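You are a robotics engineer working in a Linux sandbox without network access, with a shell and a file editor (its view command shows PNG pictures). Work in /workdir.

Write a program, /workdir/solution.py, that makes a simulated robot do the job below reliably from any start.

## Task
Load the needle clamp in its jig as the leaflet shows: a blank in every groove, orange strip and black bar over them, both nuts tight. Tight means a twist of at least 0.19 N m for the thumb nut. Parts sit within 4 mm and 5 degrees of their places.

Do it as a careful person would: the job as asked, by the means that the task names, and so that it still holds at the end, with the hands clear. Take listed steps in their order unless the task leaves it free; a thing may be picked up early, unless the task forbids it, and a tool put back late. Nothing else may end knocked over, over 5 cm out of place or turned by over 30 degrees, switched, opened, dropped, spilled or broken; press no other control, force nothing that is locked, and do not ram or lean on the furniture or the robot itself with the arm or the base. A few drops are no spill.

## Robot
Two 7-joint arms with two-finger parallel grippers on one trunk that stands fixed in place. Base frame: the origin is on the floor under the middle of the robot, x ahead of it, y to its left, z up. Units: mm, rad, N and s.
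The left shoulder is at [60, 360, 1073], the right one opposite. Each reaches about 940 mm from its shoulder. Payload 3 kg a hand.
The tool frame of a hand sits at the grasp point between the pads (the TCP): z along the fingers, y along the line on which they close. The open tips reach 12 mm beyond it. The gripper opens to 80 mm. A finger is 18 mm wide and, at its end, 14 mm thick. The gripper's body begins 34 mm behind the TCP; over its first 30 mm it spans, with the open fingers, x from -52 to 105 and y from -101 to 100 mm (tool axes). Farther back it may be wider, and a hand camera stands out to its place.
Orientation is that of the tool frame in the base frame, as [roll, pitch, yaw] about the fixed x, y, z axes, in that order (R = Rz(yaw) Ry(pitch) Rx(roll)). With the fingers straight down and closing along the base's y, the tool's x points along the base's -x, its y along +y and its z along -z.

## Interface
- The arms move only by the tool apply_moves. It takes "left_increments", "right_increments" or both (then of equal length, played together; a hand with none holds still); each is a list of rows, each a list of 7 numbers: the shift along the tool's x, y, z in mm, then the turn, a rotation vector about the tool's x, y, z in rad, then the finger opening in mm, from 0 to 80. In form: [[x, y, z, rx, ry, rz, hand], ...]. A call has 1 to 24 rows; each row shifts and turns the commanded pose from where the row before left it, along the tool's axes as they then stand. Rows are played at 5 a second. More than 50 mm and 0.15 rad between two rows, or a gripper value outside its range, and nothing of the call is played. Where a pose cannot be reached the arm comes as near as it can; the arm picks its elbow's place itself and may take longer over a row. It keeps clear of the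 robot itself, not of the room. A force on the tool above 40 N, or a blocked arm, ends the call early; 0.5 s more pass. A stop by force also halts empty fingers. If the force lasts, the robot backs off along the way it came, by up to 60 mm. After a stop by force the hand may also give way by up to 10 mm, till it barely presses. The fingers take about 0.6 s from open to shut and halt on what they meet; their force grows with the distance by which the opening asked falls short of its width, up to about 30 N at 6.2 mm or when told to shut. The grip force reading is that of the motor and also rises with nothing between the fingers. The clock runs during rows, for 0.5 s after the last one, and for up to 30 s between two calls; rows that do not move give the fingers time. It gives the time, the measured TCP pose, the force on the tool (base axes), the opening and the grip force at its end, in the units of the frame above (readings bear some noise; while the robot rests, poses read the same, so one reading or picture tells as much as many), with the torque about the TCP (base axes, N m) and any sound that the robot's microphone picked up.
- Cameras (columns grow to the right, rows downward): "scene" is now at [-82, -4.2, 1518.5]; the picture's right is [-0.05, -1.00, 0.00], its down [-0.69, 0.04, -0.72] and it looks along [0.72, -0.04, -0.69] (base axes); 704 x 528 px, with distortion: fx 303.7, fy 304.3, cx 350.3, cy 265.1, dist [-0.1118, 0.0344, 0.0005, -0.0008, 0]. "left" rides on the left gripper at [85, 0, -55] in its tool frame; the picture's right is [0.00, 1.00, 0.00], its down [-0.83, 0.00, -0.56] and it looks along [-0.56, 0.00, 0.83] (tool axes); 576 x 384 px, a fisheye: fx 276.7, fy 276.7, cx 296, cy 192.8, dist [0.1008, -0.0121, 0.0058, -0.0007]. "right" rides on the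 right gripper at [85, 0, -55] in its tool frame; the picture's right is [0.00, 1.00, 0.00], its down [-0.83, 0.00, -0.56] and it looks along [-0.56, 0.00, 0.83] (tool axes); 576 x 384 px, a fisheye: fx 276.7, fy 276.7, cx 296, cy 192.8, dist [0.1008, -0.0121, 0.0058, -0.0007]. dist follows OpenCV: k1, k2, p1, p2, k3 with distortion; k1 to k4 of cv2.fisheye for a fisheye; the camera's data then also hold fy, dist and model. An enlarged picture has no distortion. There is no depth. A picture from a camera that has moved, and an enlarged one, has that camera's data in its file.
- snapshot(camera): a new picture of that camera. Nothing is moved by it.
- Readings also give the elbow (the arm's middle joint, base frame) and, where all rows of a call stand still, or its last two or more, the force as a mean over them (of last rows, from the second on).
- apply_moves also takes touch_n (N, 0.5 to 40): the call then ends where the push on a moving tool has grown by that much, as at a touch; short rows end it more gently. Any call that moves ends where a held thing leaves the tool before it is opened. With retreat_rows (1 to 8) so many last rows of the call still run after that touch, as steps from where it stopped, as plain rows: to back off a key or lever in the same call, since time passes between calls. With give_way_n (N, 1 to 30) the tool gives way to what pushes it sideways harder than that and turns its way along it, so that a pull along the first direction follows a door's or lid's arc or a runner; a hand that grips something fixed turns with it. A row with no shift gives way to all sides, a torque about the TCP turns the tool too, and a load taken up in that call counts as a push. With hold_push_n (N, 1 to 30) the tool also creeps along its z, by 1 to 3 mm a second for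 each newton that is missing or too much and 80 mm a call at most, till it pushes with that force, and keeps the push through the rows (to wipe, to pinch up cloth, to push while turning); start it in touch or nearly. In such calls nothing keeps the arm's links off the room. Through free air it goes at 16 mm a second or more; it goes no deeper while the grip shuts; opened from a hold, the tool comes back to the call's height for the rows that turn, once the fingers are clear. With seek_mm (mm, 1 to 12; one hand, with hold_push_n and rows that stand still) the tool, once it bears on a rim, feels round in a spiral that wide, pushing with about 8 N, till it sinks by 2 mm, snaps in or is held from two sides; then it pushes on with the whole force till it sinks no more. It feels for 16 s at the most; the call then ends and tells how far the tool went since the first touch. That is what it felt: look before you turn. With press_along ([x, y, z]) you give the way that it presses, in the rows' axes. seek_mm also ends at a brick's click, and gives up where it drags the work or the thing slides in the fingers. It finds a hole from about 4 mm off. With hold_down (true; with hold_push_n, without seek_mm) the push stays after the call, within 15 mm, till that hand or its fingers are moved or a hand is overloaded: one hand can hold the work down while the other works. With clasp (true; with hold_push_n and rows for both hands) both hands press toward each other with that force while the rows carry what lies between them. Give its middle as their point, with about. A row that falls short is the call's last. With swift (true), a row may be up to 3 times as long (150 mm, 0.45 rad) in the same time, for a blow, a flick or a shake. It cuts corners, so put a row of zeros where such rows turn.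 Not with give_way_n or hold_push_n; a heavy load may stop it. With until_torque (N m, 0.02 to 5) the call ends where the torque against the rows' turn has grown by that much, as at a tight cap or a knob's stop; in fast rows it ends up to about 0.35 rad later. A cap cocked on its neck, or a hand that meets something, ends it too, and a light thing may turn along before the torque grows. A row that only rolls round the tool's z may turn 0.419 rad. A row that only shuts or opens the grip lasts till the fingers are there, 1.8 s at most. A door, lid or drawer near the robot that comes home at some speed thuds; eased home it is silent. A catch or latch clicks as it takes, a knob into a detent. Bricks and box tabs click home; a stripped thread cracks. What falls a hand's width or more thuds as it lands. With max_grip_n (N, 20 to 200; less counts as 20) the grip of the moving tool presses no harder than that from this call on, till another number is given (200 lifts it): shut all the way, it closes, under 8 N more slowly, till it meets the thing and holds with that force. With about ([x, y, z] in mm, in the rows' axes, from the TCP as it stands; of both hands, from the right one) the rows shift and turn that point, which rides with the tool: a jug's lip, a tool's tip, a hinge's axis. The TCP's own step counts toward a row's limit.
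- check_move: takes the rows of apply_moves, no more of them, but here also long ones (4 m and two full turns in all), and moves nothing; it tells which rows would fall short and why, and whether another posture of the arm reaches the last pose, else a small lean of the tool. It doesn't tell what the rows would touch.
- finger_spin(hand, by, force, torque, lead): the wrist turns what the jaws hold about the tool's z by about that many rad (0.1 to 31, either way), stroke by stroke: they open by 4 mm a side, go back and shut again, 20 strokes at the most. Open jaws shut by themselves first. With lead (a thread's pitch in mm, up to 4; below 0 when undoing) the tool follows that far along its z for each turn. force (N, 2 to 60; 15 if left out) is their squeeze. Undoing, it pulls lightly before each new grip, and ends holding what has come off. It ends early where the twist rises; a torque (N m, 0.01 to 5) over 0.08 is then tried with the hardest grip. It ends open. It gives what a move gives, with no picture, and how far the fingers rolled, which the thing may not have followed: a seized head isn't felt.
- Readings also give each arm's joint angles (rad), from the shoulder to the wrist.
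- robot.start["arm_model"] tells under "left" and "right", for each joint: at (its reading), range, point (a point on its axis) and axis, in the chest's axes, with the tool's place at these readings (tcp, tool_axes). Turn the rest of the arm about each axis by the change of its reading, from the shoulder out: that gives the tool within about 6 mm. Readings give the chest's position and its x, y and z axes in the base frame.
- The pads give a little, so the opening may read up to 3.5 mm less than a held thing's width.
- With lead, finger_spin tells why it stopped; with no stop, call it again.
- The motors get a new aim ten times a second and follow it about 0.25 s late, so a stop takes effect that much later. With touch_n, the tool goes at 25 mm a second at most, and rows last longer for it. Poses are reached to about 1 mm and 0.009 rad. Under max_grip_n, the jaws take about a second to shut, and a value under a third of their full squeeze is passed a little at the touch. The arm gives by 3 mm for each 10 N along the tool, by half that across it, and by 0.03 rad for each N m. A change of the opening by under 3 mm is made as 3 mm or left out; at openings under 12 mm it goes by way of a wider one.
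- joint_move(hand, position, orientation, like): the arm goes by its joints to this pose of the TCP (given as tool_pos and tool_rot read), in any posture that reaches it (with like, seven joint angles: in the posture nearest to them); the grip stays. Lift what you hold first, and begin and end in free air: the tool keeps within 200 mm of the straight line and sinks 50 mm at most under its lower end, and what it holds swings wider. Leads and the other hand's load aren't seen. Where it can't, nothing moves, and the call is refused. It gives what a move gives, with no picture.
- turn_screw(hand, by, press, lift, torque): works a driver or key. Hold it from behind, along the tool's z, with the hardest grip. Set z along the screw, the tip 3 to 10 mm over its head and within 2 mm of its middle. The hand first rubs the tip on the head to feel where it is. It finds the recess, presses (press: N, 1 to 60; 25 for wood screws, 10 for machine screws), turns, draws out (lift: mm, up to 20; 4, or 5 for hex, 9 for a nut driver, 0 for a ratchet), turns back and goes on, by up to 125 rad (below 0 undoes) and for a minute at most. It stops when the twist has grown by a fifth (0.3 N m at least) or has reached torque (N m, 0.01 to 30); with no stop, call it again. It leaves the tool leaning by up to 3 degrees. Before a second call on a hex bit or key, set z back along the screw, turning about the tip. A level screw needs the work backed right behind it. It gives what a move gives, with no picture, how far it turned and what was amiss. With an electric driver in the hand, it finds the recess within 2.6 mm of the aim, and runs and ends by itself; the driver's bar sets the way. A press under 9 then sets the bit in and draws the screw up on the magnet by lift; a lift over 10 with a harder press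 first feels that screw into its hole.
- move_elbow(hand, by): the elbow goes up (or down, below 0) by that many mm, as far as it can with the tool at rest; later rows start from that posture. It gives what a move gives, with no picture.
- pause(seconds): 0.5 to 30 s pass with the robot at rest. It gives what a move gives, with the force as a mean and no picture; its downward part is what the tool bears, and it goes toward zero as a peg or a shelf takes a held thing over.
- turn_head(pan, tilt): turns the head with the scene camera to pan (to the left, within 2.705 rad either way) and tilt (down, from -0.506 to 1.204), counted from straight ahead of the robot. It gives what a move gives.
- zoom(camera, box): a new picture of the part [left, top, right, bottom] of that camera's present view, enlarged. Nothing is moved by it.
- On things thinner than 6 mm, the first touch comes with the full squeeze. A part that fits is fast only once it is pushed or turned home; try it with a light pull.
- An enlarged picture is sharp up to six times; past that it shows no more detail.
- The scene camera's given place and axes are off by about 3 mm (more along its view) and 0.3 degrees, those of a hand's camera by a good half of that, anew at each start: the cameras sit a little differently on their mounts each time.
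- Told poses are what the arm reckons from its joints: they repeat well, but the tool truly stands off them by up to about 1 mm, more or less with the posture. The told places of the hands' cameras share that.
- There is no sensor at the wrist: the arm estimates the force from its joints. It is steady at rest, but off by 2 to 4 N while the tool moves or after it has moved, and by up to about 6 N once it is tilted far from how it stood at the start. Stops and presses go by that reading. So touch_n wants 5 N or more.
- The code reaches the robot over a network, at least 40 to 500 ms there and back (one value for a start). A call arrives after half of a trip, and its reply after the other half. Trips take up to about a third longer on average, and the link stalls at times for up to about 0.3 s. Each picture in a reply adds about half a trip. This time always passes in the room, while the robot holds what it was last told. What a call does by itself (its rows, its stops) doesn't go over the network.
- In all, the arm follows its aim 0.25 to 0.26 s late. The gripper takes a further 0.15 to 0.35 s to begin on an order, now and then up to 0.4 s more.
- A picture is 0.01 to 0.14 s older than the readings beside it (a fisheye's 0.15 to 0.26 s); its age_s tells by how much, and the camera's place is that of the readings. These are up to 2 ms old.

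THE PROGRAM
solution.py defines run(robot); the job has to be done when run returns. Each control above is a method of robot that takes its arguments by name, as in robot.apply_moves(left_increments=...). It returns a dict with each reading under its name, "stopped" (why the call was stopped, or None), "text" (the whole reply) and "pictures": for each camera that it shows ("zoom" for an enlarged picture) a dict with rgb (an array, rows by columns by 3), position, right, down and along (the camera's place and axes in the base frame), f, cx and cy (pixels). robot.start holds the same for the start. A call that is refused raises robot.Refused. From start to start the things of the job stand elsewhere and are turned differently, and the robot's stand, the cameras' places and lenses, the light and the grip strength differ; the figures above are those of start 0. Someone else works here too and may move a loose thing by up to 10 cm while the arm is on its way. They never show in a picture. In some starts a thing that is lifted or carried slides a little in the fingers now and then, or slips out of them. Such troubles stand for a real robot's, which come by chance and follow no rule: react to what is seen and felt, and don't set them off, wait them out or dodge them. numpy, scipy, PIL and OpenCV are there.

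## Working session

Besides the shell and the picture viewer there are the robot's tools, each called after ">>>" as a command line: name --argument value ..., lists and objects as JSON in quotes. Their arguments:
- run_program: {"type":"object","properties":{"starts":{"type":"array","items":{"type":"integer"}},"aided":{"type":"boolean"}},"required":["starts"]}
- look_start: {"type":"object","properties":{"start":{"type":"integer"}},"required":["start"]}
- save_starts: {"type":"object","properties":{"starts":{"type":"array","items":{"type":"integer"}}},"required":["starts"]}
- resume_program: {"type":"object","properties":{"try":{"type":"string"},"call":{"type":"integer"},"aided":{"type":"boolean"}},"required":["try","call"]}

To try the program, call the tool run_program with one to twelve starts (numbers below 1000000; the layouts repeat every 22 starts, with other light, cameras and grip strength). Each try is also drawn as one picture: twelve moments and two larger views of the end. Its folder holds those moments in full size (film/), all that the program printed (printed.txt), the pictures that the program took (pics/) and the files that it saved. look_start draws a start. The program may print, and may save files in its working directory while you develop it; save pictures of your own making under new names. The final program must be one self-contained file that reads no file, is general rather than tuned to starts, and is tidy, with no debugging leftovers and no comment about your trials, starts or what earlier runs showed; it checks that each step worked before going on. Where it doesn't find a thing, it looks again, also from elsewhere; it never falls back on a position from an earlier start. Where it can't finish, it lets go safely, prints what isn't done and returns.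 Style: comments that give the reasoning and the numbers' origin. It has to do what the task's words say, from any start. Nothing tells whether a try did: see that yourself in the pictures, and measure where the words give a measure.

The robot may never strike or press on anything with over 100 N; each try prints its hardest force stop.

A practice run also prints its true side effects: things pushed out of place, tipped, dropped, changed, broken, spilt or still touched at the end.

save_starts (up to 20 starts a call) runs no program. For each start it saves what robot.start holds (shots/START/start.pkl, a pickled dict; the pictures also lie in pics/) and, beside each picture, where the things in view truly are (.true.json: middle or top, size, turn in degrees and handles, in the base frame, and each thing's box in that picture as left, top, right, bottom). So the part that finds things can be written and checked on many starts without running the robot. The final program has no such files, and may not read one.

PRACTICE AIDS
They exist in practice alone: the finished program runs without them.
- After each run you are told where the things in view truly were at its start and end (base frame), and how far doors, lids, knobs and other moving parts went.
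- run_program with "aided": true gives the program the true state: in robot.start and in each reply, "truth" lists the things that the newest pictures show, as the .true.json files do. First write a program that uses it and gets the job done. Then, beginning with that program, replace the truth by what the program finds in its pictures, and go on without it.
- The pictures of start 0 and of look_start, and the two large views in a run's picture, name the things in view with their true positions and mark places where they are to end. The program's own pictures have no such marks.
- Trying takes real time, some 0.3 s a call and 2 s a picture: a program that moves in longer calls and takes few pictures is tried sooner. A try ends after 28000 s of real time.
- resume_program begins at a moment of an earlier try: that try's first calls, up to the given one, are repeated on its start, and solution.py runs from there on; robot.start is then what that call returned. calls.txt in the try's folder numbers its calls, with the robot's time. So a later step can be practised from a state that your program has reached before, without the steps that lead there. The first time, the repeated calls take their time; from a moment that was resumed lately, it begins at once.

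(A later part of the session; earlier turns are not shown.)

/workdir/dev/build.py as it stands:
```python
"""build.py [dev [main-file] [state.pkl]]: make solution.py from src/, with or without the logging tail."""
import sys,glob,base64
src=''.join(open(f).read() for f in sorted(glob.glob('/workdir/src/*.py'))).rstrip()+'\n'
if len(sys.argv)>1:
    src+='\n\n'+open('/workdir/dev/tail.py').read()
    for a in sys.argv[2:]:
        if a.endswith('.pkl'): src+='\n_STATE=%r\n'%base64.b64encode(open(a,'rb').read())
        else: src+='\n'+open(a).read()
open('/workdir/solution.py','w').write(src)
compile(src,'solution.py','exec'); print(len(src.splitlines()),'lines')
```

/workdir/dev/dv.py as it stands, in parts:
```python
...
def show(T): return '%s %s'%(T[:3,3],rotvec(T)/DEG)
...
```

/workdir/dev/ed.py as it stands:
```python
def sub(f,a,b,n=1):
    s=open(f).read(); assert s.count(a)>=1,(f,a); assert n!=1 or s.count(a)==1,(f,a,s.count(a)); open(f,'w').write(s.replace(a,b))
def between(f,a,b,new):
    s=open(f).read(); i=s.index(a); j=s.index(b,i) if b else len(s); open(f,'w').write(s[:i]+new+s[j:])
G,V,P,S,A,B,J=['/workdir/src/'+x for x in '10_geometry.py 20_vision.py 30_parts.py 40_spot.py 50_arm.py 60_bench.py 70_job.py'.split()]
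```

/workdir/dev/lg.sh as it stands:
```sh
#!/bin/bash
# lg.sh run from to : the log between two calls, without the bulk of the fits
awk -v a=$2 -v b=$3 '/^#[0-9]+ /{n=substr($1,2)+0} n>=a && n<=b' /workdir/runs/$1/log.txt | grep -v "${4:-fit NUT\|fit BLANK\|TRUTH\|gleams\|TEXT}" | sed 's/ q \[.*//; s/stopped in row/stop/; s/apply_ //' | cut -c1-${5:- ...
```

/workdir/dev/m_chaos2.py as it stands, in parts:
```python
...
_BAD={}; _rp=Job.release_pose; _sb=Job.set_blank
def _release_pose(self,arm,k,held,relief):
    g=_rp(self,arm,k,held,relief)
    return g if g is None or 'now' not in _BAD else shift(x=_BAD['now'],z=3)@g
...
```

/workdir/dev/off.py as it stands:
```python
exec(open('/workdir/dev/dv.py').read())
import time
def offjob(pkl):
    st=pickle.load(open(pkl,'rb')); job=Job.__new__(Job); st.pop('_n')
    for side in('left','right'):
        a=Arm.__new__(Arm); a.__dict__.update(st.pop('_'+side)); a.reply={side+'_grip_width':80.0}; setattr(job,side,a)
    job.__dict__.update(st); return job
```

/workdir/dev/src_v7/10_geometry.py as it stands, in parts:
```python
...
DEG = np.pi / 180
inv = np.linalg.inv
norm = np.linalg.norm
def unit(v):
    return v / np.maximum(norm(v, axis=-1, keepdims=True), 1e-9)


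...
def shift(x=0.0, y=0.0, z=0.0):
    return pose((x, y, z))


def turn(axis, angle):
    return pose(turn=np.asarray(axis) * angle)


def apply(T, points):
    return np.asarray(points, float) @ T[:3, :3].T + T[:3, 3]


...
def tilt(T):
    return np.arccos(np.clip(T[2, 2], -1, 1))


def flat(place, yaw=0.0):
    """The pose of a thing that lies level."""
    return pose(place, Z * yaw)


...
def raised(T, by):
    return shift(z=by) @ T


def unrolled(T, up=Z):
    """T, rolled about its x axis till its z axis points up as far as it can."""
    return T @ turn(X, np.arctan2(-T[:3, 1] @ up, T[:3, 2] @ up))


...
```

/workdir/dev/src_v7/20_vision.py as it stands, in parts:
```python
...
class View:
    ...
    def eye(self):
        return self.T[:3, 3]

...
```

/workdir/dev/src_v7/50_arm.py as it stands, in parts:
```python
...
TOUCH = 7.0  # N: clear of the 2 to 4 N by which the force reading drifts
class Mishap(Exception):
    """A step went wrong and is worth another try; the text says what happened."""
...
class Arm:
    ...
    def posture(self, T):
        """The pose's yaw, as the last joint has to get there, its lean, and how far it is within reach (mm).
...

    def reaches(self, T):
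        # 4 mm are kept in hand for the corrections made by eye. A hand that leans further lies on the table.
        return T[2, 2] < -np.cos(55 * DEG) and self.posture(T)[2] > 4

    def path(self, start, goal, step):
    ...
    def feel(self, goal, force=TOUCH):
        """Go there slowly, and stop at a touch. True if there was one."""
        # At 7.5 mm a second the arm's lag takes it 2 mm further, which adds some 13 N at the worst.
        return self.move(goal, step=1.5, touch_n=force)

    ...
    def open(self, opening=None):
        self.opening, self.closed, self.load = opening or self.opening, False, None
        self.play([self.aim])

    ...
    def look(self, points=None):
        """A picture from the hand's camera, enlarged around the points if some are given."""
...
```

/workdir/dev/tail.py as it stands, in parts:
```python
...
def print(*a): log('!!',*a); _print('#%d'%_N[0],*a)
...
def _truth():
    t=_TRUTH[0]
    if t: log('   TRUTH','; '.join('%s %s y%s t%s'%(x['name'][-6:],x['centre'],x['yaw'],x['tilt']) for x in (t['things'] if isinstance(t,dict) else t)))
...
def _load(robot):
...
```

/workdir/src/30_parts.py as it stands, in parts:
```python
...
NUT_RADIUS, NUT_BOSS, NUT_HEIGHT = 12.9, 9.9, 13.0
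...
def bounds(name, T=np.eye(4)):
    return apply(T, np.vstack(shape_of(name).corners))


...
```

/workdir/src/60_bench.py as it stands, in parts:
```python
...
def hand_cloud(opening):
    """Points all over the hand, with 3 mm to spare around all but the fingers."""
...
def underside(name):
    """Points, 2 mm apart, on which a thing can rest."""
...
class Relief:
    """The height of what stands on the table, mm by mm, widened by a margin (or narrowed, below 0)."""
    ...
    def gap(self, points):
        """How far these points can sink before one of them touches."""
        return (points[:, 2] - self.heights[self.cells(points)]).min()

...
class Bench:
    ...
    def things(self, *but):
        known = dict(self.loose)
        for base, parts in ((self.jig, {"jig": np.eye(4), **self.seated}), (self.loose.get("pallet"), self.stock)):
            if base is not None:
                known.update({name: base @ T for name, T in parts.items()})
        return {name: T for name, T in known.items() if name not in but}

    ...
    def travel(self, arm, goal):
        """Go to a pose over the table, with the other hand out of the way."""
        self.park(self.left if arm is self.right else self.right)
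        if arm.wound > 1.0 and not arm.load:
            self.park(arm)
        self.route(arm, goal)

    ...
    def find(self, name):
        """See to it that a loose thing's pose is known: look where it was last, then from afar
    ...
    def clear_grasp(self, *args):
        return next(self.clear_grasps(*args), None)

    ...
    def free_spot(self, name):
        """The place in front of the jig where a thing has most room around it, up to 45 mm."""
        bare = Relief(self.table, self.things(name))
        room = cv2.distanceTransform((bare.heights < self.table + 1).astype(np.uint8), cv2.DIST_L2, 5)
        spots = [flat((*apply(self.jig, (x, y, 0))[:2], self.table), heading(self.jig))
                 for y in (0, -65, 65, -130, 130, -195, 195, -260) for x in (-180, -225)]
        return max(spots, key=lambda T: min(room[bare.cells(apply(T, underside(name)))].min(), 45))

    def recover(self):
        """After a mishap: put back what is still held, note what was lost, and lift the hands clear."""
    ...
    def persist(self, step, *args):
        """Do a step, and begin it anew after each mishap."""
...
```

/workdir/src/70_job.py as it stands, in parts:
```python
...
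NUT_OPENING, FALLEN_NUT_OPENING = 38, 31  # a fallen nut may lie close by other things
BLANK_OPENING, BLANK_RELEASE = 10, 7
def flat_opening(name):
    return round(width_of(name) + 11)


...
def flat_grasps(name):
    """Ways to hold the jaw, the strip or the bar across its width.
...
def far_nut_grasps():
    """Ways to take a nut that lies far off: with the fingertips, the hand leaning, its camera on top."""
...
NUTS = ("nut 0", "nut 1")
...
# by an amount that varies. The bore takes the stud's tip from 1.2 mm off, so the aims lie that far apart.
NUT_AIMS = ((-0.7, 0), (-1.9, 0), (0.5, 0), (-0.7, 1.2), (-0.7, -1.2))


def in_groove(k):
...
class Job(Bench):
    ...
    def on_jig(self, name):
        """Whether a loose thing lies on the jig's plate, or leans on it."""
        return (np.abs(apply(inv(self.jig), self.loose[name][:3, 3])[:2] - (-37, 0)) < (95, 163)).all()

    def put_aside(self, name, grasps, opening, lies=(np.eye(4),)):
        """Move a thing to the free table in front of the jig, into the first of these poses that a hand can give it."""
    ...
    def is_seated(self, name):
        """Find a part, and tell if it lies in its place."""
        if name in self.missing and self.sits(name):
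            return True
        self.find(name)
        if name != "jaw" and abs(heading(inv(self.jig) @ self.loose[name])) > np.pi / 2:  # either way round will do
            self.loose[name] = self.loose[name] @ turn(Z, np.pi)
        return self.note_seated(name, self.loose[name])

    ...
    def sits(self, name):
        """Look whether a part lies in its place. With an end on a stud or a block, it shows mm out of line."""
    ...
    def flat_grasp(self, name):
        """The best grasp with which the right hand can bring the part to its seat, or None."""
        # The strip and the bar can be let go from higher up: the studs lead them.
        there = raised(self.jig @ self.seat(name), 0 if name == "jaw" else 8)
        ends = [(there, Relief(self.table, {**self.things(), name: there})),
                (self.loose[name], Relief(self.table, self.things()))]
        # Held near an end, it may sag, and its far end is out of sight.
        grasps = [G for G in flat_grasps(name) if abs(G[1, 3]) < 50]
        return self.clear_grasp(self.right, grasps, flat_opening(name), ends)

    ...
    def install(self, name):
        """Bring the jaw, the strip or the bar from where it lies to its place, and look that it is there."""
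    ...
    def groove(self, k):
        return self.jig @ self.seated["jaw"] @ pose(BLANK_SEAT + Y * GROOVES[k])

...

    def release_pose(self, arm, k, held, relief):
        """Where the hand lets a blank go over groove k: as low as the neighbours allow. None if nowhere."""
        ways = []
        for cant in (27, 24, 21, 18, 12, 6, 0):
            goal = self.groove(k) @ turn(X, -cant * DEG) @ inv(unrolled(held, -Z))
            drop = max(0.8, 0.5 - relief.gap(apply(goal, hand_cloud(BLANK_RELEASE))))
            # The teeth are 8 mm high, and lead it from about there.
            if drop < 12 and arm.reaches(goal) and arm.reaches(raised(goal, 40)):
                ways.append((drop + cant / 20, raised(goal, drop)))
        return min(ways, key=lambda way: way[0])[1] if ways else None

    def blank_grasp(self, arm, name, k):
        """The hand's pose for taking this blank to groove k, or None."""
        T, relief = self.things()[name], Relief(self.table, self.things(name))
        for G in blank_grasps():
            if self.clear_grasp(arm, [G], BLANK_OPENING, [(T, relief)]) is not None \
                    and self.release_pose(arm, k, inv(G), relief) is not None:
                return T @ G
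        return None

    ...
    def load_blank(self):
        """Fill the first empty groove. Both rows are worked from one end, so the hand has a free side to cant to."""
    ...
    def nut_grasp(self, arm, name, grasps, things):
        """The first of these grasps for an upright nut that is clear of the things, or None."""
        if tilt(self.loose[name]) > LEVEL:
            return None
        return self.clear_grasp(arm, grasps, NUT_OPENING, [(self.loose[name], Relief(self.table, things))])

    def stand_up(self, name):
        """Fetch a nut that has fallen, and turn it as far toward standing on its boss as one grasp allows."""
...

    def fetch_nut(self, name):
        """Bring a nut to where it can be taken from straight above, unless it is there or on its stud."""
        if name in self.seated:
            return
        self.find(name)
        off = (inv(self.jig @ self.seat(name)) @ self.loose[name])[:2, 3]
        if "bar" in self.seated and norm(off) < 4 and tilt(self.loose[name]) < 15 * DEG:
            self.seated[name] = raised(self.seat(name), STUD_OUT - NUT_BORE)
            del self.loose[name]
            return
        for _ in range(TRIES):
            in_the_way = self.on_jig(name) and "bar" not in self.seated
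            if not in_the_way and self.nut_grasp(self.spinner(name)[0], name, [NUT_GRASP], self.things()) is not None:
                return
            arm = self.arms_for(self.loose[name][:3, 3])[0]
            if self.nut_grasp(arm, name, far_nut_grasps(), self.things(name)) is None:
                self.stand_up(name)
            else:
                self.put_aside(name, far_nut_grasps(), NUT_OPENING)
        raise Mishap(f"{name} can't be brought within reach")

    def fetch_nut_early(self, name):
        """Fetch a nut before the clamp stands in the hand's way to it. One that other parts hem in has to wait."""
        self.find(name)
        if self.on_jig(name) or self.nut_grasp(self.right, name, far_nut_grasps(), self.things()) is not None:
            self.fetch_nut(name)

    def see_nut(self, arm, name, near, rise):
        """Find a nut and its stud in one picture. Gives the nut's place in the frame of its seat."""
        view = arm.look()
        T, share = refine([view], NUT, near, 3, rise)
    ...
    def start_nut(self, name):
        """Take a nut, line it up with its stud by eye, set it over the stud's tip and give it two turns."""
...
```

View /workdir/runs/039_start182/film.png

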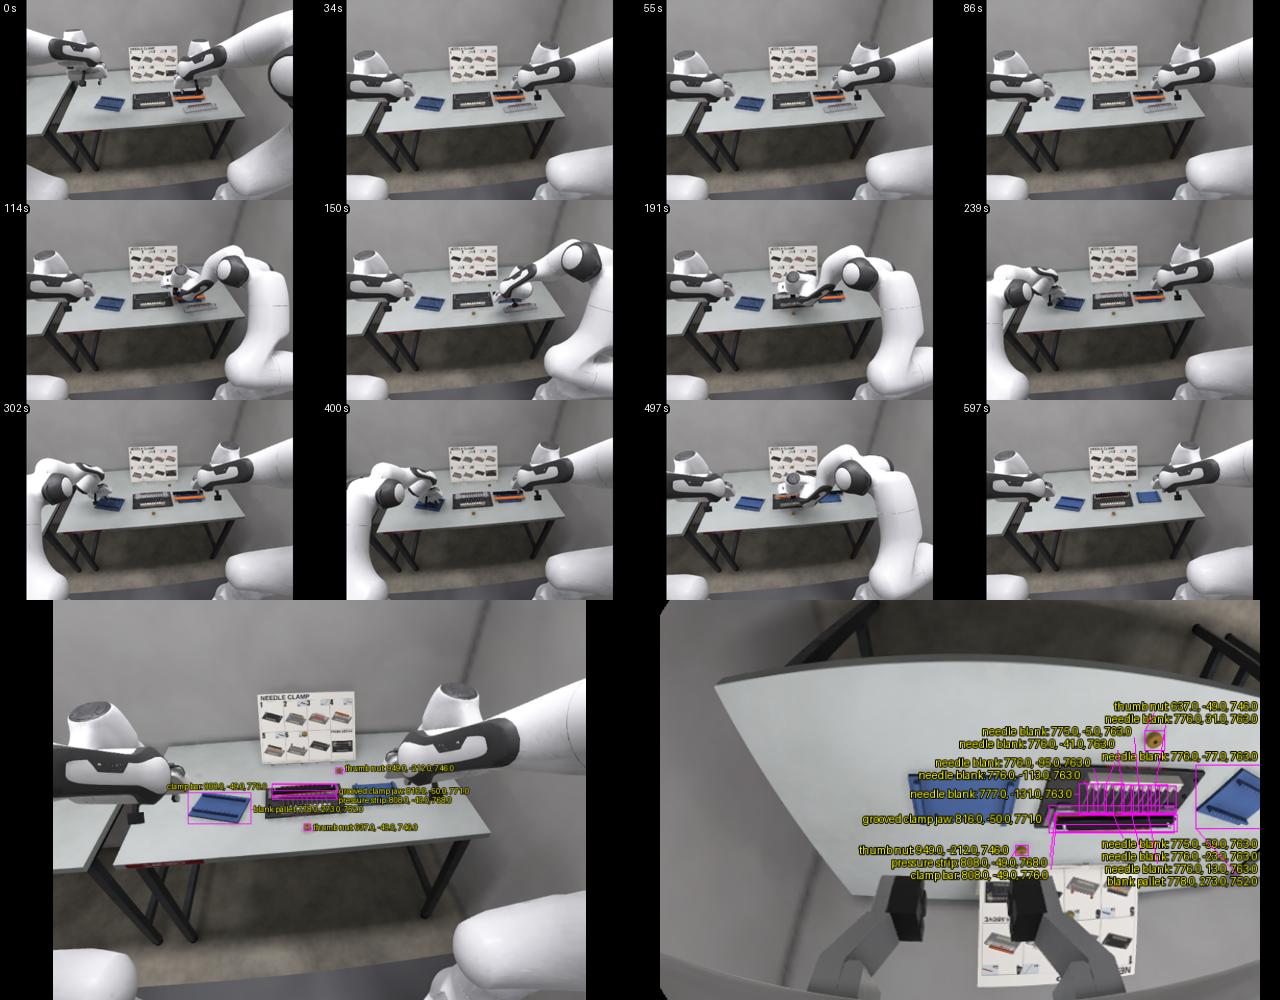

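```bash
cd /workdir; bash dev/lg.sh 039_start203 72 100 "gleams\|TRUTH\|fit [SR]\|fit NUT" 190 | awk '!/fit BLANK/ || ++n<14' | head -64
```

```text
#72 t163 l rows10  -> [633.3 317.6 804.9] w9.0 g0 F[-0.5  1.1  2.2] 
   fit PALLET [73] [683.87 248.85 738.28] [ 0.1   0.18 32.08] q0.91 moved [ 0.28 -0.17 -0.83] 653:0.92
   fit BLANK [73] [640.88 317.45 759.78] [ 0.01 -0.02 32.13] q0.90 moved [ 0.   -0.04 -0.09] 145:0.91
   fit BLANK [73] [640.12 316.97 759.73] [ 0.01 -0.02 32.14] q0.92 moved [ 0.1  -0.01 -0.05] 145:0.92
#74 t165 l rows2  -> [638.6 321.1 791.5] w9.0 g0 F[0.7 0.  2.8] 
#75 t169 l rows17 {'touch_n': 7.0} -> [639.  321.8 768.7] w9.0 g0 F[0.3 0.  3.7] 
#76 t170 l rows1  -> [639.3 321.3 769.1] w2.0 g28 F[ 1.  -0.6  5.2] 
#77 t171 l rows5  -> [638.8 321.7 779.7] w2.0 g28 F[0.6 0.1 1.6] 
#78 t175 l rows16  -> [ 776.1 -127.   804.8] w2.0 g28 F[0.6 0.5 2.4] 
   fit shape [79] [817.59 -49.21 748.32] [ 0.38  0.21 -0.06] q0.89 moved [0.04 0.18 0.05] 158:0.91 1285:0.89
   fit BLANK [79] [ 774.37 -130.74  795.79] [ 0.05 -0.25 -0.23] q0.91 moved [0.   0.3  0.21] 85:0.91
   fit BLANK [79] [ 774.96 -130.72  795.83] [ 0.05 -0.23 -0.25] q0.98 moved [0.09 0.02 0.05] 85:0.98
!! Mishap: the blank can't be put into its groove as it is held.
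#80 t177 l rows2  -> [ 776.4 -126.8  834.7] w2.0 g28 F[1.4 0.4 1.9] 
#81 t180 l rows14  -> [639.2 321.3 804.3] w2.0 g28 F[0.8 0.2 2. ] 
#82 t186 l rows24 {'touch_n': 7.0} -> [640.3 322.2 769.4] w2.0 g28 F[ 0.9 -0.2  2.1] stop 24 (left hand): the force on the tool changed by as much as was asked; the commanded pose now lies o
#83 t187 l rows2  -> [640.3 322.2 769.4] w2.0 g28 F[ 0.5 -0.3  1.7] 
#84 t189 l rows1  -> [640.3 322.2 769.4] w9.6 g0 F[-0.1 -0.2  1. ] 
#85 t190 l rows3  -> [640.1 322.2 814.7] w9.6 g0 F[ 0.2 -0.7  1. ] 
== checkpoint load_blank call 85 real 327 s
#86 t195 l rows24  -> [596.6 278.9 849.8] w80.0 g0 F[-0.7 -0.1  1.2] 
#87 t197 l rows8  -> [586.3 266.6 852.8] w80.0 g0 F[ 0.5 -0.7  1.3] 
    TEXT left hand out of reach, approached as far as the arm can: row 6 (row 6: joint 2, 7 at its end (1 is at the shoulder); short by 2.0 mm and 0.122 rad) | left joints allow a turn about
!! reach
!! Mishap: the left hand didn't get where it was sent (it fell short).
#88 t198 l rows4  -> [585.4 267.9 951. ] w80.0 g0 F[ 0.2 -0.2  1.8] 
#89 t205 joint_ l rows0 {'position': [585.4, 267.9, 951.0], 'orientation': [2.976, -0.56, 0.29], 'like': [0.0, 1.607, 0.0, 2.482, 0.0, 1.189, 0.0]} -> [585.4 267.8 951. ] w80.0 g0 F[ 0.  -0.
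    TEXT  torque [-0.11, 0.03, 0.07]
== checkpoint load_blank call 89 real 333 s
#90 t211 l rows24  -> [ 499.1  329.5 1038.4] w80.0 g0 F[-0.1  0.1  0.5] 
#91 t213 joint_ l rows0 {'position': [499.1, 329.5, 1038.4], 'orientation': [-3.14, 0.272, 3.138], 'like': [0.0, -0.611, 0.0, 2.627, 0.0, 0.754, 0.0]} -> [ 499.   329.9 1037.9] w80.0 g0 F[0.
    TEXT  torque [-0.11, 0.13, 0.07]
#92 t218 l rows24  -> [579.6 268.4 860.7] w80.0 g0 F[-0.2 -0.1  1.1] 
#93 t219 l rows2  -> [583.4 264.8 854. ] w80.0 g0 F[-1.5  0.2  1. ] 
#95 t224 l rows24  -> [ 502.3  326.2 1032. ] w80.0 g0 F[-0.4 -1.   0.5] 
#96 t225 l rows2  -> [ 498.8  328.9 1037.9] w80.0 g0 F[-0.2 -0.3 -0.1] 
#97 t231 l rows24  -> [519.1 365.2 860.6] w80.0 g0 F[0.3 0.3 1.9] 
#98 t232 l rows2  -> [519.3 366.8 853.5] w80.0 g0 F[ 0.4 -0.7  1.7] 
   fit BLANK [94, 99] [639.74 317.57 762.34] [-0.04  0.15 32.08] q0.94 moved [-0.    0.22 -0.07] 348:0.94
#100 t238 l rows24  -> [ 499.7  330.9 1031.2] w10.4 g0 F[-0.6 -0.1  0.6] 
```

```bash
cd /workdir; bash dev/lg.sh 039_start201 182 190 "gleams\|TRUTH\|fit [SR]\|fit NUT" 170 | head -24; grep -n "checkpoint" runs/039_start206/log.txt | sed 's/.*checkpoint //; s/ real.*//' | tr '\n' ';'
```

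```text
#182 t397 l rows1  -> [777.   -2.2 769.8] w7.4 g0 F[ 0.1  0.8 -0.1] 
#183 t398 l rows2  -> [777.2  -2.7 809.9] w7.4 g0 F[-0.2 -0.7  0.4] 
   fit shape [184] [816.39 -51.96 747.36] [ 0.07  0.29 -0.03] q0.85 moved [-0.01  0.09 -0.54] 132:0.90 2012:0.85 161:0.87
   fit BLANK [184] [776.02  -6.68 761.23] [ 0.07  0.3  -0.27] q0.78 moved [-0.   -0.17  0.02] 136:0.79
   fit BLANK [184] [776.45  -6.71 761.2 ] [ 0.07  0.3  -0.38] q0.77 moved [-0.08 -0.02 -0.04] 136:0.77
== checkpoint load_blank call 184 real 566 s
#185 t403 l rows13  -> [709.7 183.4 802.6] w9.1 g0 F[2.2 1.  0.1] 
   fit PALLET [186] [676.63 230.5  738.39] [-0.27 -0.06 32.2 ] q0.89 moved [ 0.03 -0.21 -0.22] 408:0.90
   fit BLANK [186] [710.13 177.29 759.95] [-0.    0.01 32.17] q0.78 moved [-0.    0.13 -0.04] 147:0.77
   fit BLANK [186] [710.92 177.78 759.88] [-0.    0.   32.12] q0.80 moved [-0.07 -0.   -0.07] 147:0.80
#187 t405 l rows2  -> [709.  181.9 792.4] w9.1 g0 F[0.6 0.1 0.4] 
#188 t409 l rows17 {'touch_n': 7.0} -> [709.5 181.6 776.7] w9.1 g0 F[ 0.7 -1.6 -0.4] stop 15 (left hand): the force on the tool changed by as much as was asked; the comma
!! Mishap: the fingers met something on their way to the blank.
== checkpoint load_blank call 188 real 573 s
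#189 t414 l rows24  -> [691.3 109.8 839.2] w79.9 g0 F[ 1.   0.  -0.2] 
#190 t418 l rows15  -> [691.5  38.4 853.2] w79.9 g0 F[ 1.   1.1 -0.3] 
   fit shape [191] [816.65 -51.84 747.55] [ 0.11 -0.14  0.06] q0.94 moved [-0.24  0.12  0.65] 184:0.86 2539:0.94 233:1.00
fetch_nut_nut0 call 42;fetch_nut_nut1 call 55;install_jaw call 67;install_jaw call 70;cover_blanks call 96;load_blank call 96;load_blank call 112;load_blank call 125;load_blank call 138;load_blank call 151;load_blank call 164;load_blank call 177;load_blank call 190;load_blank call 203;load_blank call 216;install_strip call 234;install_bar call 255;fetch_nut_nut0 call 274;fetch_nut_nut1 call 274;run_down_nut0 call 274;fetch_nut_nut0 call 274;run_down_nut1 call 296;fetch_nut_nut1 call 296;tighten_nut1 call 323;tighten_nut0 call 478;
```

```bash
cd /workdir; bash dev/lg.sh 039_start206 322 540 "gleams\|TRUTH\|fit \|rows1 " 230 | grep -v "^#.* rows[0-9]*  ->" | head -40; grep "wring\|twists" runs/039_start202/log.txt | cut -c1-230
```

```text
   see_nut [-0.9   0.54  0.59]
== checkpoint tighten_nut1 call 323 real 1260 s
   see_nut [-0.98  0.58  0.7 ]
#326 t1014 l rows18 {'touch_n': 7.0} -> [807.9  58.6 796.8] w39.1 g0 F[0.3 2.2 1.3] 
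   twists [ 0.15  0.1   0.1   0.16  0.23  0.26  0.1  -0.05  0.11  0.15  0.05  0.08  0.21  0.18  0.17]
   twists [0.05 0.02 0.38 0.25 0.31 0.34 0.28 0.23 0.33 0.22 0.14 0.18 0.13 0.04 0.17 0.32 0.32 0.23 0.37 0.39 0.36 0.27 0.27 0.24 0.39 0.38 0.19 0.37 0.31 0.35]
   wring 0.2006666666666667
#375 t1086 finger l rows0 {'by': 6.283185307179586, 'lead': 1.0, 'force': 60.0, 'torque': 0.3} -> [807.   59.7 799. ] w39.2 g0 F[ 1.6  0.9 -0.5] 
    TEXT fingers rolled: 6.283 | strokes: 4 torque [-0.15, 0.04, 0.16]
   see_nut [-0.3   0.35  0.19]
#378 t1096 l rows18 {'touch_n': 7.0} -> [808.8  60.5 794.8] w39.2 g0 F[1.8 0.7 1.4] 
   twists [0.2  0.17 0.22 0.23 0.06 0.25 0.26 0.32 0.25 0.27 0.12 0.18 0.24 0.29 0.09]
   twists [0.22 0.16 0.29 0.33 0.45 0.39 0.33 0.25 0.21 0.27 0.32 0.29 0.32 0.34 0.21 0.23 0.23 0.3  0.24 0.34 0.43 0.26 0.43 0.46 0.32 0.28 0.23 0.19 0.22 0.17]
   wring 0.174
#427 t1169 finger l rows0 {'by': 6.283185307179586, 'lead': 1.0, 'force': 60.0, 'torque': 0.3} -> [808.   60.2 796.8] w39.3 g0 F[ 0.   0.6 -0.1] 
    TEXT fingers rolled: 6.283 | strokes: 4 torque [-0.22, -0.17, 0.25]
   see_nut [0.06 1.01 0.21]
#430 t1178 l rows18 {'touch_n': 7.0} -> [807.8  60.4 796.3] w39.3 g0 F[1.7 0.1 0. ] 
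   twists [ 0.17  0.27  0.1  -0.12  0.02  0.16  0.33  0.16  0.35  0.22  0.22  0.23  0.2   0.26  0.18]
   twists [0.18 0.21 0.08 0.15 0.41 0.31 0.48 0.38 0.28 0.33 0.48 0.26 0.19 0.28 0.21 0.22 0.3  0.26 0.14 0.3  0.3  0.49 0.4  0.44 0.48 0.28 0.36 0.36 0.21 0.2 ]
   wring 0.23866666666666664
== checkpoint tighten_nut0 call 478 real 1493 s
   see_nut [-1.06  0.23  1.01]
#483 t1233 r rows16 {'touch_n': 7.0} -> [ 807.4 -159.8  795.8] w38.8 g0 F[0.3 0.5 0.2] 
   twists [-0.17 -0.23 -0.37 -0.33 -0.34 -0.12 -0.1  -0.22 -0.21 -0.28 -0.22 -0.19 -0.17 -0.24 -0.13]
   twists [ 0.08  0.08  0.01  0.02  0.03 -0.02 -0.17 -0.12 -0.19 -0.22 -0.15 -0.22 -0.28 -0.14 -0.09  0.01  0.08 -0.03 -0.01 -0.08 -0.07 -0.2  -0.18 -0.06 -0.1  -0.1  -0.09 -0.28 -0.15  0.03]
   wring 0.26533333333333337
!! The clamp is loaded. The nuts took 0.27 and 0.24 N m.
real 1555 s, cpu 134 s
   twists [0.16 0.11 0.1  0.1  0.09 0.14 0.2  0.16 0.1  0.11 0.07 0.14 0.12 0.09 0.09]
   twists [0.23 0.28 0.29 0.34 0.35 0.37 0.27 0.24 0.31 0.26 0.19 0.27 0.09 0.1  0.13 0.14 0.3  0.22 0.3  0.38 0.42 0.37 0.38 0.25 0.16 0.25 0.17 0.08 0.14 0.12]
   wring 0.2513333333333333
   twists [0.21 0.28 0.28 0.29 0.28 0.17 0.01 0.06 0.18 0.21 0.35 0.25 0.11 0.03 0.01]
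   twists [0.31 0.31 0.3  0.55 0.35 0.44 0.31 0.23 0.27 0.28 0.03 0.29 0.24 0.34 0.33 0.08 0.24 0.3  0.45 0.43 0.34 0.43 0.35 0.29 0.51 0.32 0.23 0.14 0.34 0.27]
   wring 0.21866666666666673
```

```bash
cd /workdir; ls runs/039_start203/*load_blank.pkl | head -2; cat > /tmp/b.py <<'E'
exec(open('dev/off.py').read())
job=offjob(sorted(glob.glob('runs/039_start203/*load_blank.pkl'))[0]); arm=job.left
name=list(job.stock)[-1]; T=job.things()[name]
for k in (0,1):
  relief=Relief(job.table,job.things(name))
  G=inv(T)@job.blank_grasp(arm,name,k); print('grasp',show(G)); held=inv(G)
  for cant in (27,24,21,18,12,6,0):
    goal = job.groove(k) @ turn(X, -cant * DEG) @ inv(unrolled(held, -Z))
    drop = max(0.8, 0.5 - relief.gap(apply(goal, hand_cloud(BLANK_RELEASE))))
    print(k,cant,round(drop,1),round(arm.posture(goal)[2],1),round(arm.posture(raised(goal,drop))[2],1))
E
python /tmp/b.py; for r in runs/039_start*; do grep -m1 -A1 "load_blank" $r/log.txt >/dev/null; awk '/checkpoint load_blank/{f=1} f&&/touch_n/{n++; if(n==2){print FILENAME, $0; exit}}' $r/log.txt | cut -c1-110; done
```

```text
runs/039_start203/state_069_load_blank.pkl
runs/039_start203/state_085_load_blank.pkl
grasp [-4.    4.23  8.3 ] [ -4.77 161.72 -38.83]
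0 27 0.8 10.3 10.5
0 24 0.8 7.5 7.7
0 21 0.8 4.4 4.6
0 18 0.8 1.0 1.1
0 12 0.8 -6.9 -6.8
0 6 0.8 -16.0 -15.9
0 0 0.8 -26.3 -26.2
grasp [-4.    4.23  8.3 ] [ -4.77 161.72 -38.83]
1 27 0.8 19.5 19.7
1 24 0.8 16.8 17.0
1 21 0.8 13.8 14.0
1 18 0.8 10.5 10.6
1 12 0.8 2.9 3.0
1 6 0.8 -6.0 -5.8
1 0 0.8 -16.0 -15.9
runs/039_start182/log.txt #97 t223 apply_ l rows10 {'touch_n': 7.0} -> [ 774.1 -127.1  773.3] w1.7 g26 F[ 1.2 
runs/039_start198/log.txt #85 t211 apply_ l rows10 {'touch_n': 7.0} -> [ 772.1 -127.5  773.8] w1.7 g31 F[-0.8 
runs/039_start199/log.txt #91 t242 apply_ l rows10 {'touch_n': 7.0} -> [ 772.8 -126.9  772.8] w1.8 g38 F[0.1 0
runs/039_start200/log.txt #89 t225 apply_ l rows10 {'touch_n': 7.0} -> [ 772.9 -127.4  772.2] w1.8 g30 F[-0.4 
runs/039_start201/log.txt #90 t219 apply_ l rows10 {'touch_n': 7.0} -> [ 771.4 -128.1  772. ] w1.9 g37 F[-0.4 
runs/039_start202/log.txt #87 t191 apply_ l rows10 {'touch_n': 7.0} -> [ 773.8 -126.9  773. ] w2.0 g26 F[-0.7 
runs/039_start203/log.txt #82 t186 apply_ l rows24 {'touch_n': 7.0} -> [640.3 322.2 769.4] w2.0 g28 F[ 0.9 -0.
runs/039_start205/log.txt #88 t214 apply_ l rows10 {'touch_n': 7.0} -> [ 772.4 -128.2  773.6] w1.9 g35 F[-0.2 
runs/039_start206/log.txt #109 t244 apply_ l rows10 {'touch_n': 7.0} -> [ 773.3 -126.4  773.3] w2.1 g21 F[ 0.3
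runs/039_start207/log.txt #88 t196 apply_ l rows10 {'touch_n': 7.0} -> [ 771.2 -126.   772.6] w1.8 g36 F[ 0.4 
runs/039_start208/log.txt #82 t193 apply_ l rows9 {'touch_n': 7.0} -> [ 776.3 -126.8  772.8] w1.7 g38 F[ 2.2 -
runs/039_start209/log.txt #77 t181 apply_ l rows9 {'touch_n': 7.0} -> [ 772.9 -127.1  773.1] w1.8 g37 F[-1.2  
```

```bash
cd /workdir; cat > /tmp/e.py <<'E'
exec(open('dev/ed.py').read())
sub(A,"""    def reaches(self, T):
        # 4 mm are kept in hand for the corrections made by eye. A hand that leans further lies on the table.
        return T[2, 2] < -np.cos(55 * DEG) and self.posture(T)[2] > 4
""","""    def reaches(self, T, spare=4.0):
        # Some mm are kept in hand for the corrections made by eye. A hand that leans further lies on the table.
        return T[2, 2] < -np.cos(55 * DEG) and self.posture(T)[2] > spare
""")
sub(J,"def release_pose(self, arm, k, held, relief):","def release_pose(self, arm, k, held, relief, spare):")
sub(J,"if drop < 12 and arm.reaches(goal) and arm.reaches(raised(goal, 40)):","if drop < 12 and arm.reaches(goal, spare) and arm.reaches(raised(goal, 40), spare):")
sub(J,"self.release_pose(arm, k, inv(G), relief) is not None","self.release_pose(arm, k, inv(G), relief, spare=5.0) is not None")
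sub(J,"Relief(self.table, self.things()))\n            if goal is None:\n                raise Mishap(\"the blank can't","Relief(self.table, self.things()), spare=2.0)\n            if goal is None:\n                raise Mishap(\"the blank can't")
sub(J,"""        if name in self.missing and self.sits(name):
            return True
""","""        if name in self.seated or name in self.missing and self.sits(name):
            return True
""")
sub(J,"""NUT_AIMS = ((-0.7, 0), (-1.9, 0), (0.5, 0), (-0.7, 1.2), (-0.7, -1.2))
""","""NUT_AIMS = ((-0.7, 0), (-1.9, 0), (0.5, 0), (-0.7, 1.2), (-0.7, -1.2))
FAR = 935.0  # mm from the shoulder: a nut further off leaves few grasps, and from 950 on none
""")
sub(J,'''    def fetch_nut(self, name):
''','''    def too_far(self, name):
        return all(norm(self.loose[name][:3, 3] - arm.shoulder) > FAR for arm in (self.left, self.right))

    def rake(self, name):
        """Draw a nut into reach with the bar, whose end slopes down behind it like a hoe."""
        arm, opening, on_studs = self.right, flat_opening("bar"), self.is_seated("bar")
        if on_studs:
            self.loose["bar"] = self.jig @ self.seated.pop("bar")
        nut, relief = self.loose[name], Relief(self.table, self.things(name, "bar"))
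        way = nut[:3, 3] - arm.shoulder
        out = unit(way * (1, 1, 0))
        edge = np.append((nut[:3, 3] + NUT_RADIUS * out)[:2], bounds(name, nut)[:, 2].max())
        pull = shift(*-out * (norm(way) - FAR + 20))
        # Its +y end is the hoe, and has to be the end toward which the hand leans.
        grasps = [G for G in flat_grasps("bar") if -50 < G[1, 3] < 10 and G[1, 2] > 0]

        def stroke(slope):
            # It bears 15 mm short of its end. Aimed 3 mm too low, it gives in the grip and presses with a N or two.
            start = flat(edge - 3 * Z, np.arctan2(out[1], out[0]) - np.pi / 2) @ turn(X, -slope) @ shift(y=-107)
            return start, pull @ start

        def plan(poses):
            ends = [(T, Relief(self.table, {**self.things(), "bar": T})) for T in (self.loose["bar"], *poses)]
            clear = all(relief.gap(apply(T, underside("bar"))) > 1 for T in poses)
            return self.clear_grasp(arm, grasps, opening, ends) if clear else None

        # The steeper it is, the less it relies on friction, and the less far it reaches.
        strokes = [stroke(slope * DEG) for slope in (25, 20, 15, 10)]
        poses = next((poses for poses in strokes if plan(poses) is not None), strokes[0])
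        self.take(arm, "bar", opening, lambda: plan(poses))
        if on_studs:  # it goes back there with the care that this needs, from the free table
            arm.source = self.free_spot("bar")
        self.travel(arm, raised(poses[0] @ inv(arm.held), 20))
        self.missing[name] = pull @ self.loose.pop(name)
        arm.feel(poses[0] @ inv(arm.held))
        arm.feel(pull @ arm.aim)
        self.recover()
        self.find(name)

    def fetch_nut(self, name):
''')
sub(J,"""            if self.nut_grasp(arm, name, far_nut_grasps(), self.things(name)) is None:
                self.stand_up(name)
            else:
                self.put_aside(name, far_nut_grasps(), NUT_OPENING)
""","""            if self.nut_grasp(arm, name, far_nut_grasps(), self.things(name)) is not None:
                self.put_aside(name, far_nut_grasps(), NUT_OPENING)
            elif self.too_far(name) and not self.seated.keys() & NUTS:  # no nut holds the bar down yet
                self.rake(name)
            else:
                self.stand_up(name)
""")
sub(J,"""        if self.on_jig(name) or self.nut_grasp(self.right, name, far_nut_grasps(), self.things()) is not None:
            self.fetch_nut(name)
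""","""        if self.on_jig(name) or self.too_far(name) \\
                or self.nut_grasp(self.right, name, far_nut_grasps(), self.things()) is not None:
            self.fetch_nut(name)
""")
sub(J,"""        self.fetch_nut(name)
        if name not in self.seated:
            self.start_nut(name)
""","""        self.fetch_nut(name)
        if name not in self.seated:
            self.install("bar")  # again, if it has served as a rake
            self.start_nut(name)
""")
E
python /tmp/e.py; awk 'length>120' src/*.py
sed -i 's/def _release_pose(self,arm,k,held,relief):/def _release_pose(self,arm,k,held,relief,spare):/; s/_rp(self,arm,k,held,relief)/_rp(self,arm,k,held,relief,spare)/' dev/m_chaos2.py
cat > /tmp/b.py <<'E'
exec(open('dev/off.py').read())
class Stop(Exception): pass
for st in ('050_fetch_nut_nut1','265_fetch_nut_nut0'):
  for p in ((949,-210),(984,-198),(1010,-300),(1030,-340),(904,-60),(960,-420)):
    job=offjob(f'runs/039_start182/state_{st}.pkl'); job.missing={}
    job.loose['nut 0']=flat((*p,job.table)); t=time.time()
    def take(arm,name,opening,plan):
        G=plan(); poses=plan.__closure__
        ps=[c.cell_contents for c in poses if isinstance(c.cell_contents,tuple)][0]
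        print(st,p,'dist %.0f'%norm(job.loose['nut 0'][:3,3]-arm.shoulder),None if G is None else ('G '+show(G),'slope %.0f'%(tilt(ps[0])/DEG),(ps[0]@G)[:3,3].round(),'spare %.0f'%arm.posture(ps[0]@G)[2]),'%.1f s'%(time.time()-t),flush=True); raise Stop
    job.take=take
    try: job.rake('nut 0')
    except Stop: pass
E
python /tmp/b.py; cat dev/m_res.py; cat runs/039_start182/calls.txt | sed -n '48,52p;262,266p'
```

```text
050_fetch_nut_nut1 (949, -210) dist 961 ('G [  0.   -30.    15.28] [-112.24 -112.24  -26.95]', 'slope 25', array([ 846., -227.,  822.]), 'spare 16') 0.8 s
050_fetch_nut_nut1 (984, -198) dist 995 ('G [  0.   -45.    15.28] [-112.24 -112.24  -26.95]', 'slope 20', array([ 861., -220.,  816.]), 'spare 16') 0.4 s
050_fetch_nut_nut1 (1010, -300) dist 1008 ('G [  0.   -30.    15.28] [-112.24 -112.24  -26.95]', 'slope 15', array([ 895., -307.,  800.]), 'spare 6') 0.5 s
050_fetch_nut_nut1 (1030, -340) dist 1025 None 0.6 s
050_fetch_nut_nut1 (904, -60) dist 955 ('G [  0.   -15.    15.28] [-112.24 -112.24  -26.95]', 'slope 25', array([818., -91., 816.]), 'spare 8') 0.2 s
050_fetch_nut_nut1 (960, -420) dist 961 ('G [  0.   -30.    15.28] [-112.24 -112.24  -26.95]', 'slope 25', array([ 855., -413.,  822.]), 'spare 15') 0.2 s
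265_fetch_nut_nut0 (949, -210) dist 961 ('G [  0.   -30.    15.28] [-112.24 -112.24  -26.95]', 'slope 25', array([ 846., -227.,  822.]), 'spare 16') 0.2 s
265_fetch_nut_nut0 (984, -198) dist 995 ('G [  0.   -45.    15.28] [-112.24 -112.24  -26.95]', 'slope 20', array([ 861., -220.,  817.]), 'spare 16') 0.4 s
265_fetch_nut_nut0 (1010, -300) dist 1008 ('G [  0.   -30.    15.28] [-112.24 -112.24  -26.95]', 'slope 15', array([ 895., -307.,  801.]), 'spare 6') 0.5 s
265_fetch_nut_nut0 (1030, -340) dist 1025 ('G [  0.   -30.    15.28] [-112.24 -112.24  -26.95]', 'slope 10', array([ 911., -342.,  789.]), 'spare 4') 0.6 s
265_fetch_nut_nut0 (904, -60) dist 955 None 0.4 s
265_fetch_nut_nut0 (960, -420) dist 961 ('G [  0.   -30.    15.28] [-112.24 -112.24  -26.95]', 'slope 25', array([ 855., -413.,  822.]), 'spare 15') 0.2 s
def _main(robot):
    job=_load(robot)
    def work():
        for step, names in ((job.fetch_nut, NUTS), (job.run_down, NUTS), (job.tighten, NUTS[::-1])):
            for name in names: job.persist(step, name)
        job.persist(job.inspect_grooves, job.right)
    for stage in (work, functools.partial(job.persist, job.stand_back)):
        try: stage()
        except Stuck as stuck: print(f"Stopped: {stuck}.")
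    print(job.undone(),job.twist)
48 114.2 s snapshot
49 114.4 s zoom
50 118.9 s zoom
51 125.5 s apply_moves
52 125.6 s zoom
262 545.2 s snapshot
263 551.4 s apply_moves
264 551.5 s snapshot
265 551.7 s zoom
266 559.1 s apply_moves
```

```bash
cd /workdir; cat > dev/m_rake.py <<'E'
_feel=Arm.feel
def _feel2(s,goal,force=TOUCH):
    r=_feel(s,goal,force)
    if s.load=='bar': s.look(); _truth()
    return r
Arm.feel=_feel2
def _main(robot):
    job=_load(robot)
    for name in NUTS: job.persist(job.fetch_nut_early,name)
    job.persist(job.stand_back)
    print(job.loose)
E
python dev/build.py dev dev/m_rake.py runs/039_start182/state_050_fetch_nut_nut1.pkl
```

```text
2120 lines
```

>>> resume_program --try "039_start182" --call 50 --aided true

```text
start 182: the program ran to its end; ended at 266 s after 59 calls; force stops 0; side effects: none; picture: runs/040_start182/film.png
truly, at the start (base frame, mm): grooved clamp jaw middle [654.0, -393.0, 761.0], turned -86.0 degrees; needle blank middle [800.0, 351.0, 762.0], turned -107.0 degrees; needle blank middle [796.0, 334.0, 762.0], turned -107.0 degrees; needle blank middle [792.0, 316.0, 762.0], turned -107.0 degrees; needle blank middle [785.0, 299.0, 762.0], turned -107.0 degrees; needle blank middle [781.0, 282.0, 762.0], turned -107.0 degrees; needle blank middle [776.0, 264.0, 762.0], turned -107.0 degrees; needle blank middle [769.0, 248.0, 762.0], turned -107.0 degrees; needle blank middle [765.0, 230.0, 762.0], turned -107.0 degrees; needle blank middle [761.0, 213.0, 762.0], turned -107.0 degrees; needle blank middle [754.0, 196.0, 762.0], turned -107.0 degrees; pressure strip middle [756.0, -337.0, 763.0], turned -91.0 degrees; clamp bar middle [815.0, -338.0, 765.0], turned -91.0 degrees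; thumb nut middle [936.0, -271.0, 746.0], turned -96.0 degrees; thumb nut middle [910.0, -333.0, 746.0], turned -93.0 degrees; blank pallet middle [778.0, 273.0, 752.0], turned -107.0 degrees
truly, at the end (base frame, mm): grooved clamp jaw middle [654.0, -393.0, 761.0], turned -86.0 degrees; needle blank middle [800.0, 351.0, 762.0], turned -107.0 degrees; needle blank middle [796.0, 334.0, 762.0], turned -107.0 degrees; needle blank middle [792.0, 316.0, 762.0], turned -107.0 degrees; needle blank middle [785.0, 299.0, 762.0], turned -107.0 degrees; needle blank middle [781.0, 282.0, 762.0], turned -107.0 degrees; needle blank middle [776.0, 264.0, 762.0], turned -107.0 degrees; needle blank middle [769.0, 248.0, 762.0], turned -107.0 degrees; needle blank middle [765.0, 230.0, 762.0], turned -107.0 degrees; needle blank middle [761.0, 213.0, 762.0], turned -107.0 degrees; needle blank middle [754.0, 196.0, 762.0], turned -107.0 degrees; pressure strip middle [756.0, -337.0, 763.0], turned -91.0 degrees; clamp bar middle [814.0, -339.0, 765.0], turned -91.0 degrees; thumb nut middle [637.0, -47.0, 746.0], turned -101.0 degrees; thumb nut middle [639.0, -114.0, 746.0], turned -93.0 degrees; blank pallet middle [778.0, 273.0, 752.0], turned -107.0 degrees
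#109 {'pallet': array([[  0.96,   0.29,   0.  , 778.48],
       [ -0.29,   0.96,   0.  , 274.09],
       [  0.  ,   0.  ,   1.  , 743.62],
       [  0.  ,   0.  ,   0.  ,   1.  ]]), 'jaw': array([[   1.  ,   -0.06,    0.  ,  656.92],
       [   0.06,    1.  ,    0.  , -393.59],
       [   0.  ,    0.  ,    1.  ,  743.62],
       [   0.  ,    0.  ,    0.  ,    1.  ]]), 'strip': array([[   1.  ,    0.02,    0.  ,  757.69],
       [  -0.02,    1.  ,    0.  , -336.85],
       [   0.  ,    0.  ,    1.  ,  765.58],
       [   0.  ,    0.  ,    0.  ,    1.  ]]), 'rest': array([[   1.  ,    0.02,    0.  ,  784.11],
       [  -0.02,    1.  ,    0.  , -337.28],
       [   0.  ,    0.  ,    1.  ,  743.62],
       [   0.  ,    0.  ,    0.  ,    1.  ]]), 'bar': array([[   1.  ,    0.02,    0.  ,  816.44],
       [  -0.02,    1.  ,    0.  , -334.41],
       [   0.  ,    0.  ,    1.  ,  765.13],
       [   0.  ,    0.  ,    0.  ,    1.  ]]), 'nut 0': array([[  1.  ,   0.  ,   0.  , 636.8 ],
       [  0.  ,   1.  ,   0.  , -46.  ],
       [  0.  ,   0.  ,   1.  , 743.62],
       [  0.  ,   0.  ,   0.  ,   1.  ]]), 'nut 1': array([[   1.  ,    0.  ,    0.  ,  637.84],
       [   0.  ,    1.  ,    0.  , -113.05],
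       [   0.  ,    0.  ,    1.  ,  743.62],
       [   0.  ,    0.  ,    0.  ,    1.  ]])}
```

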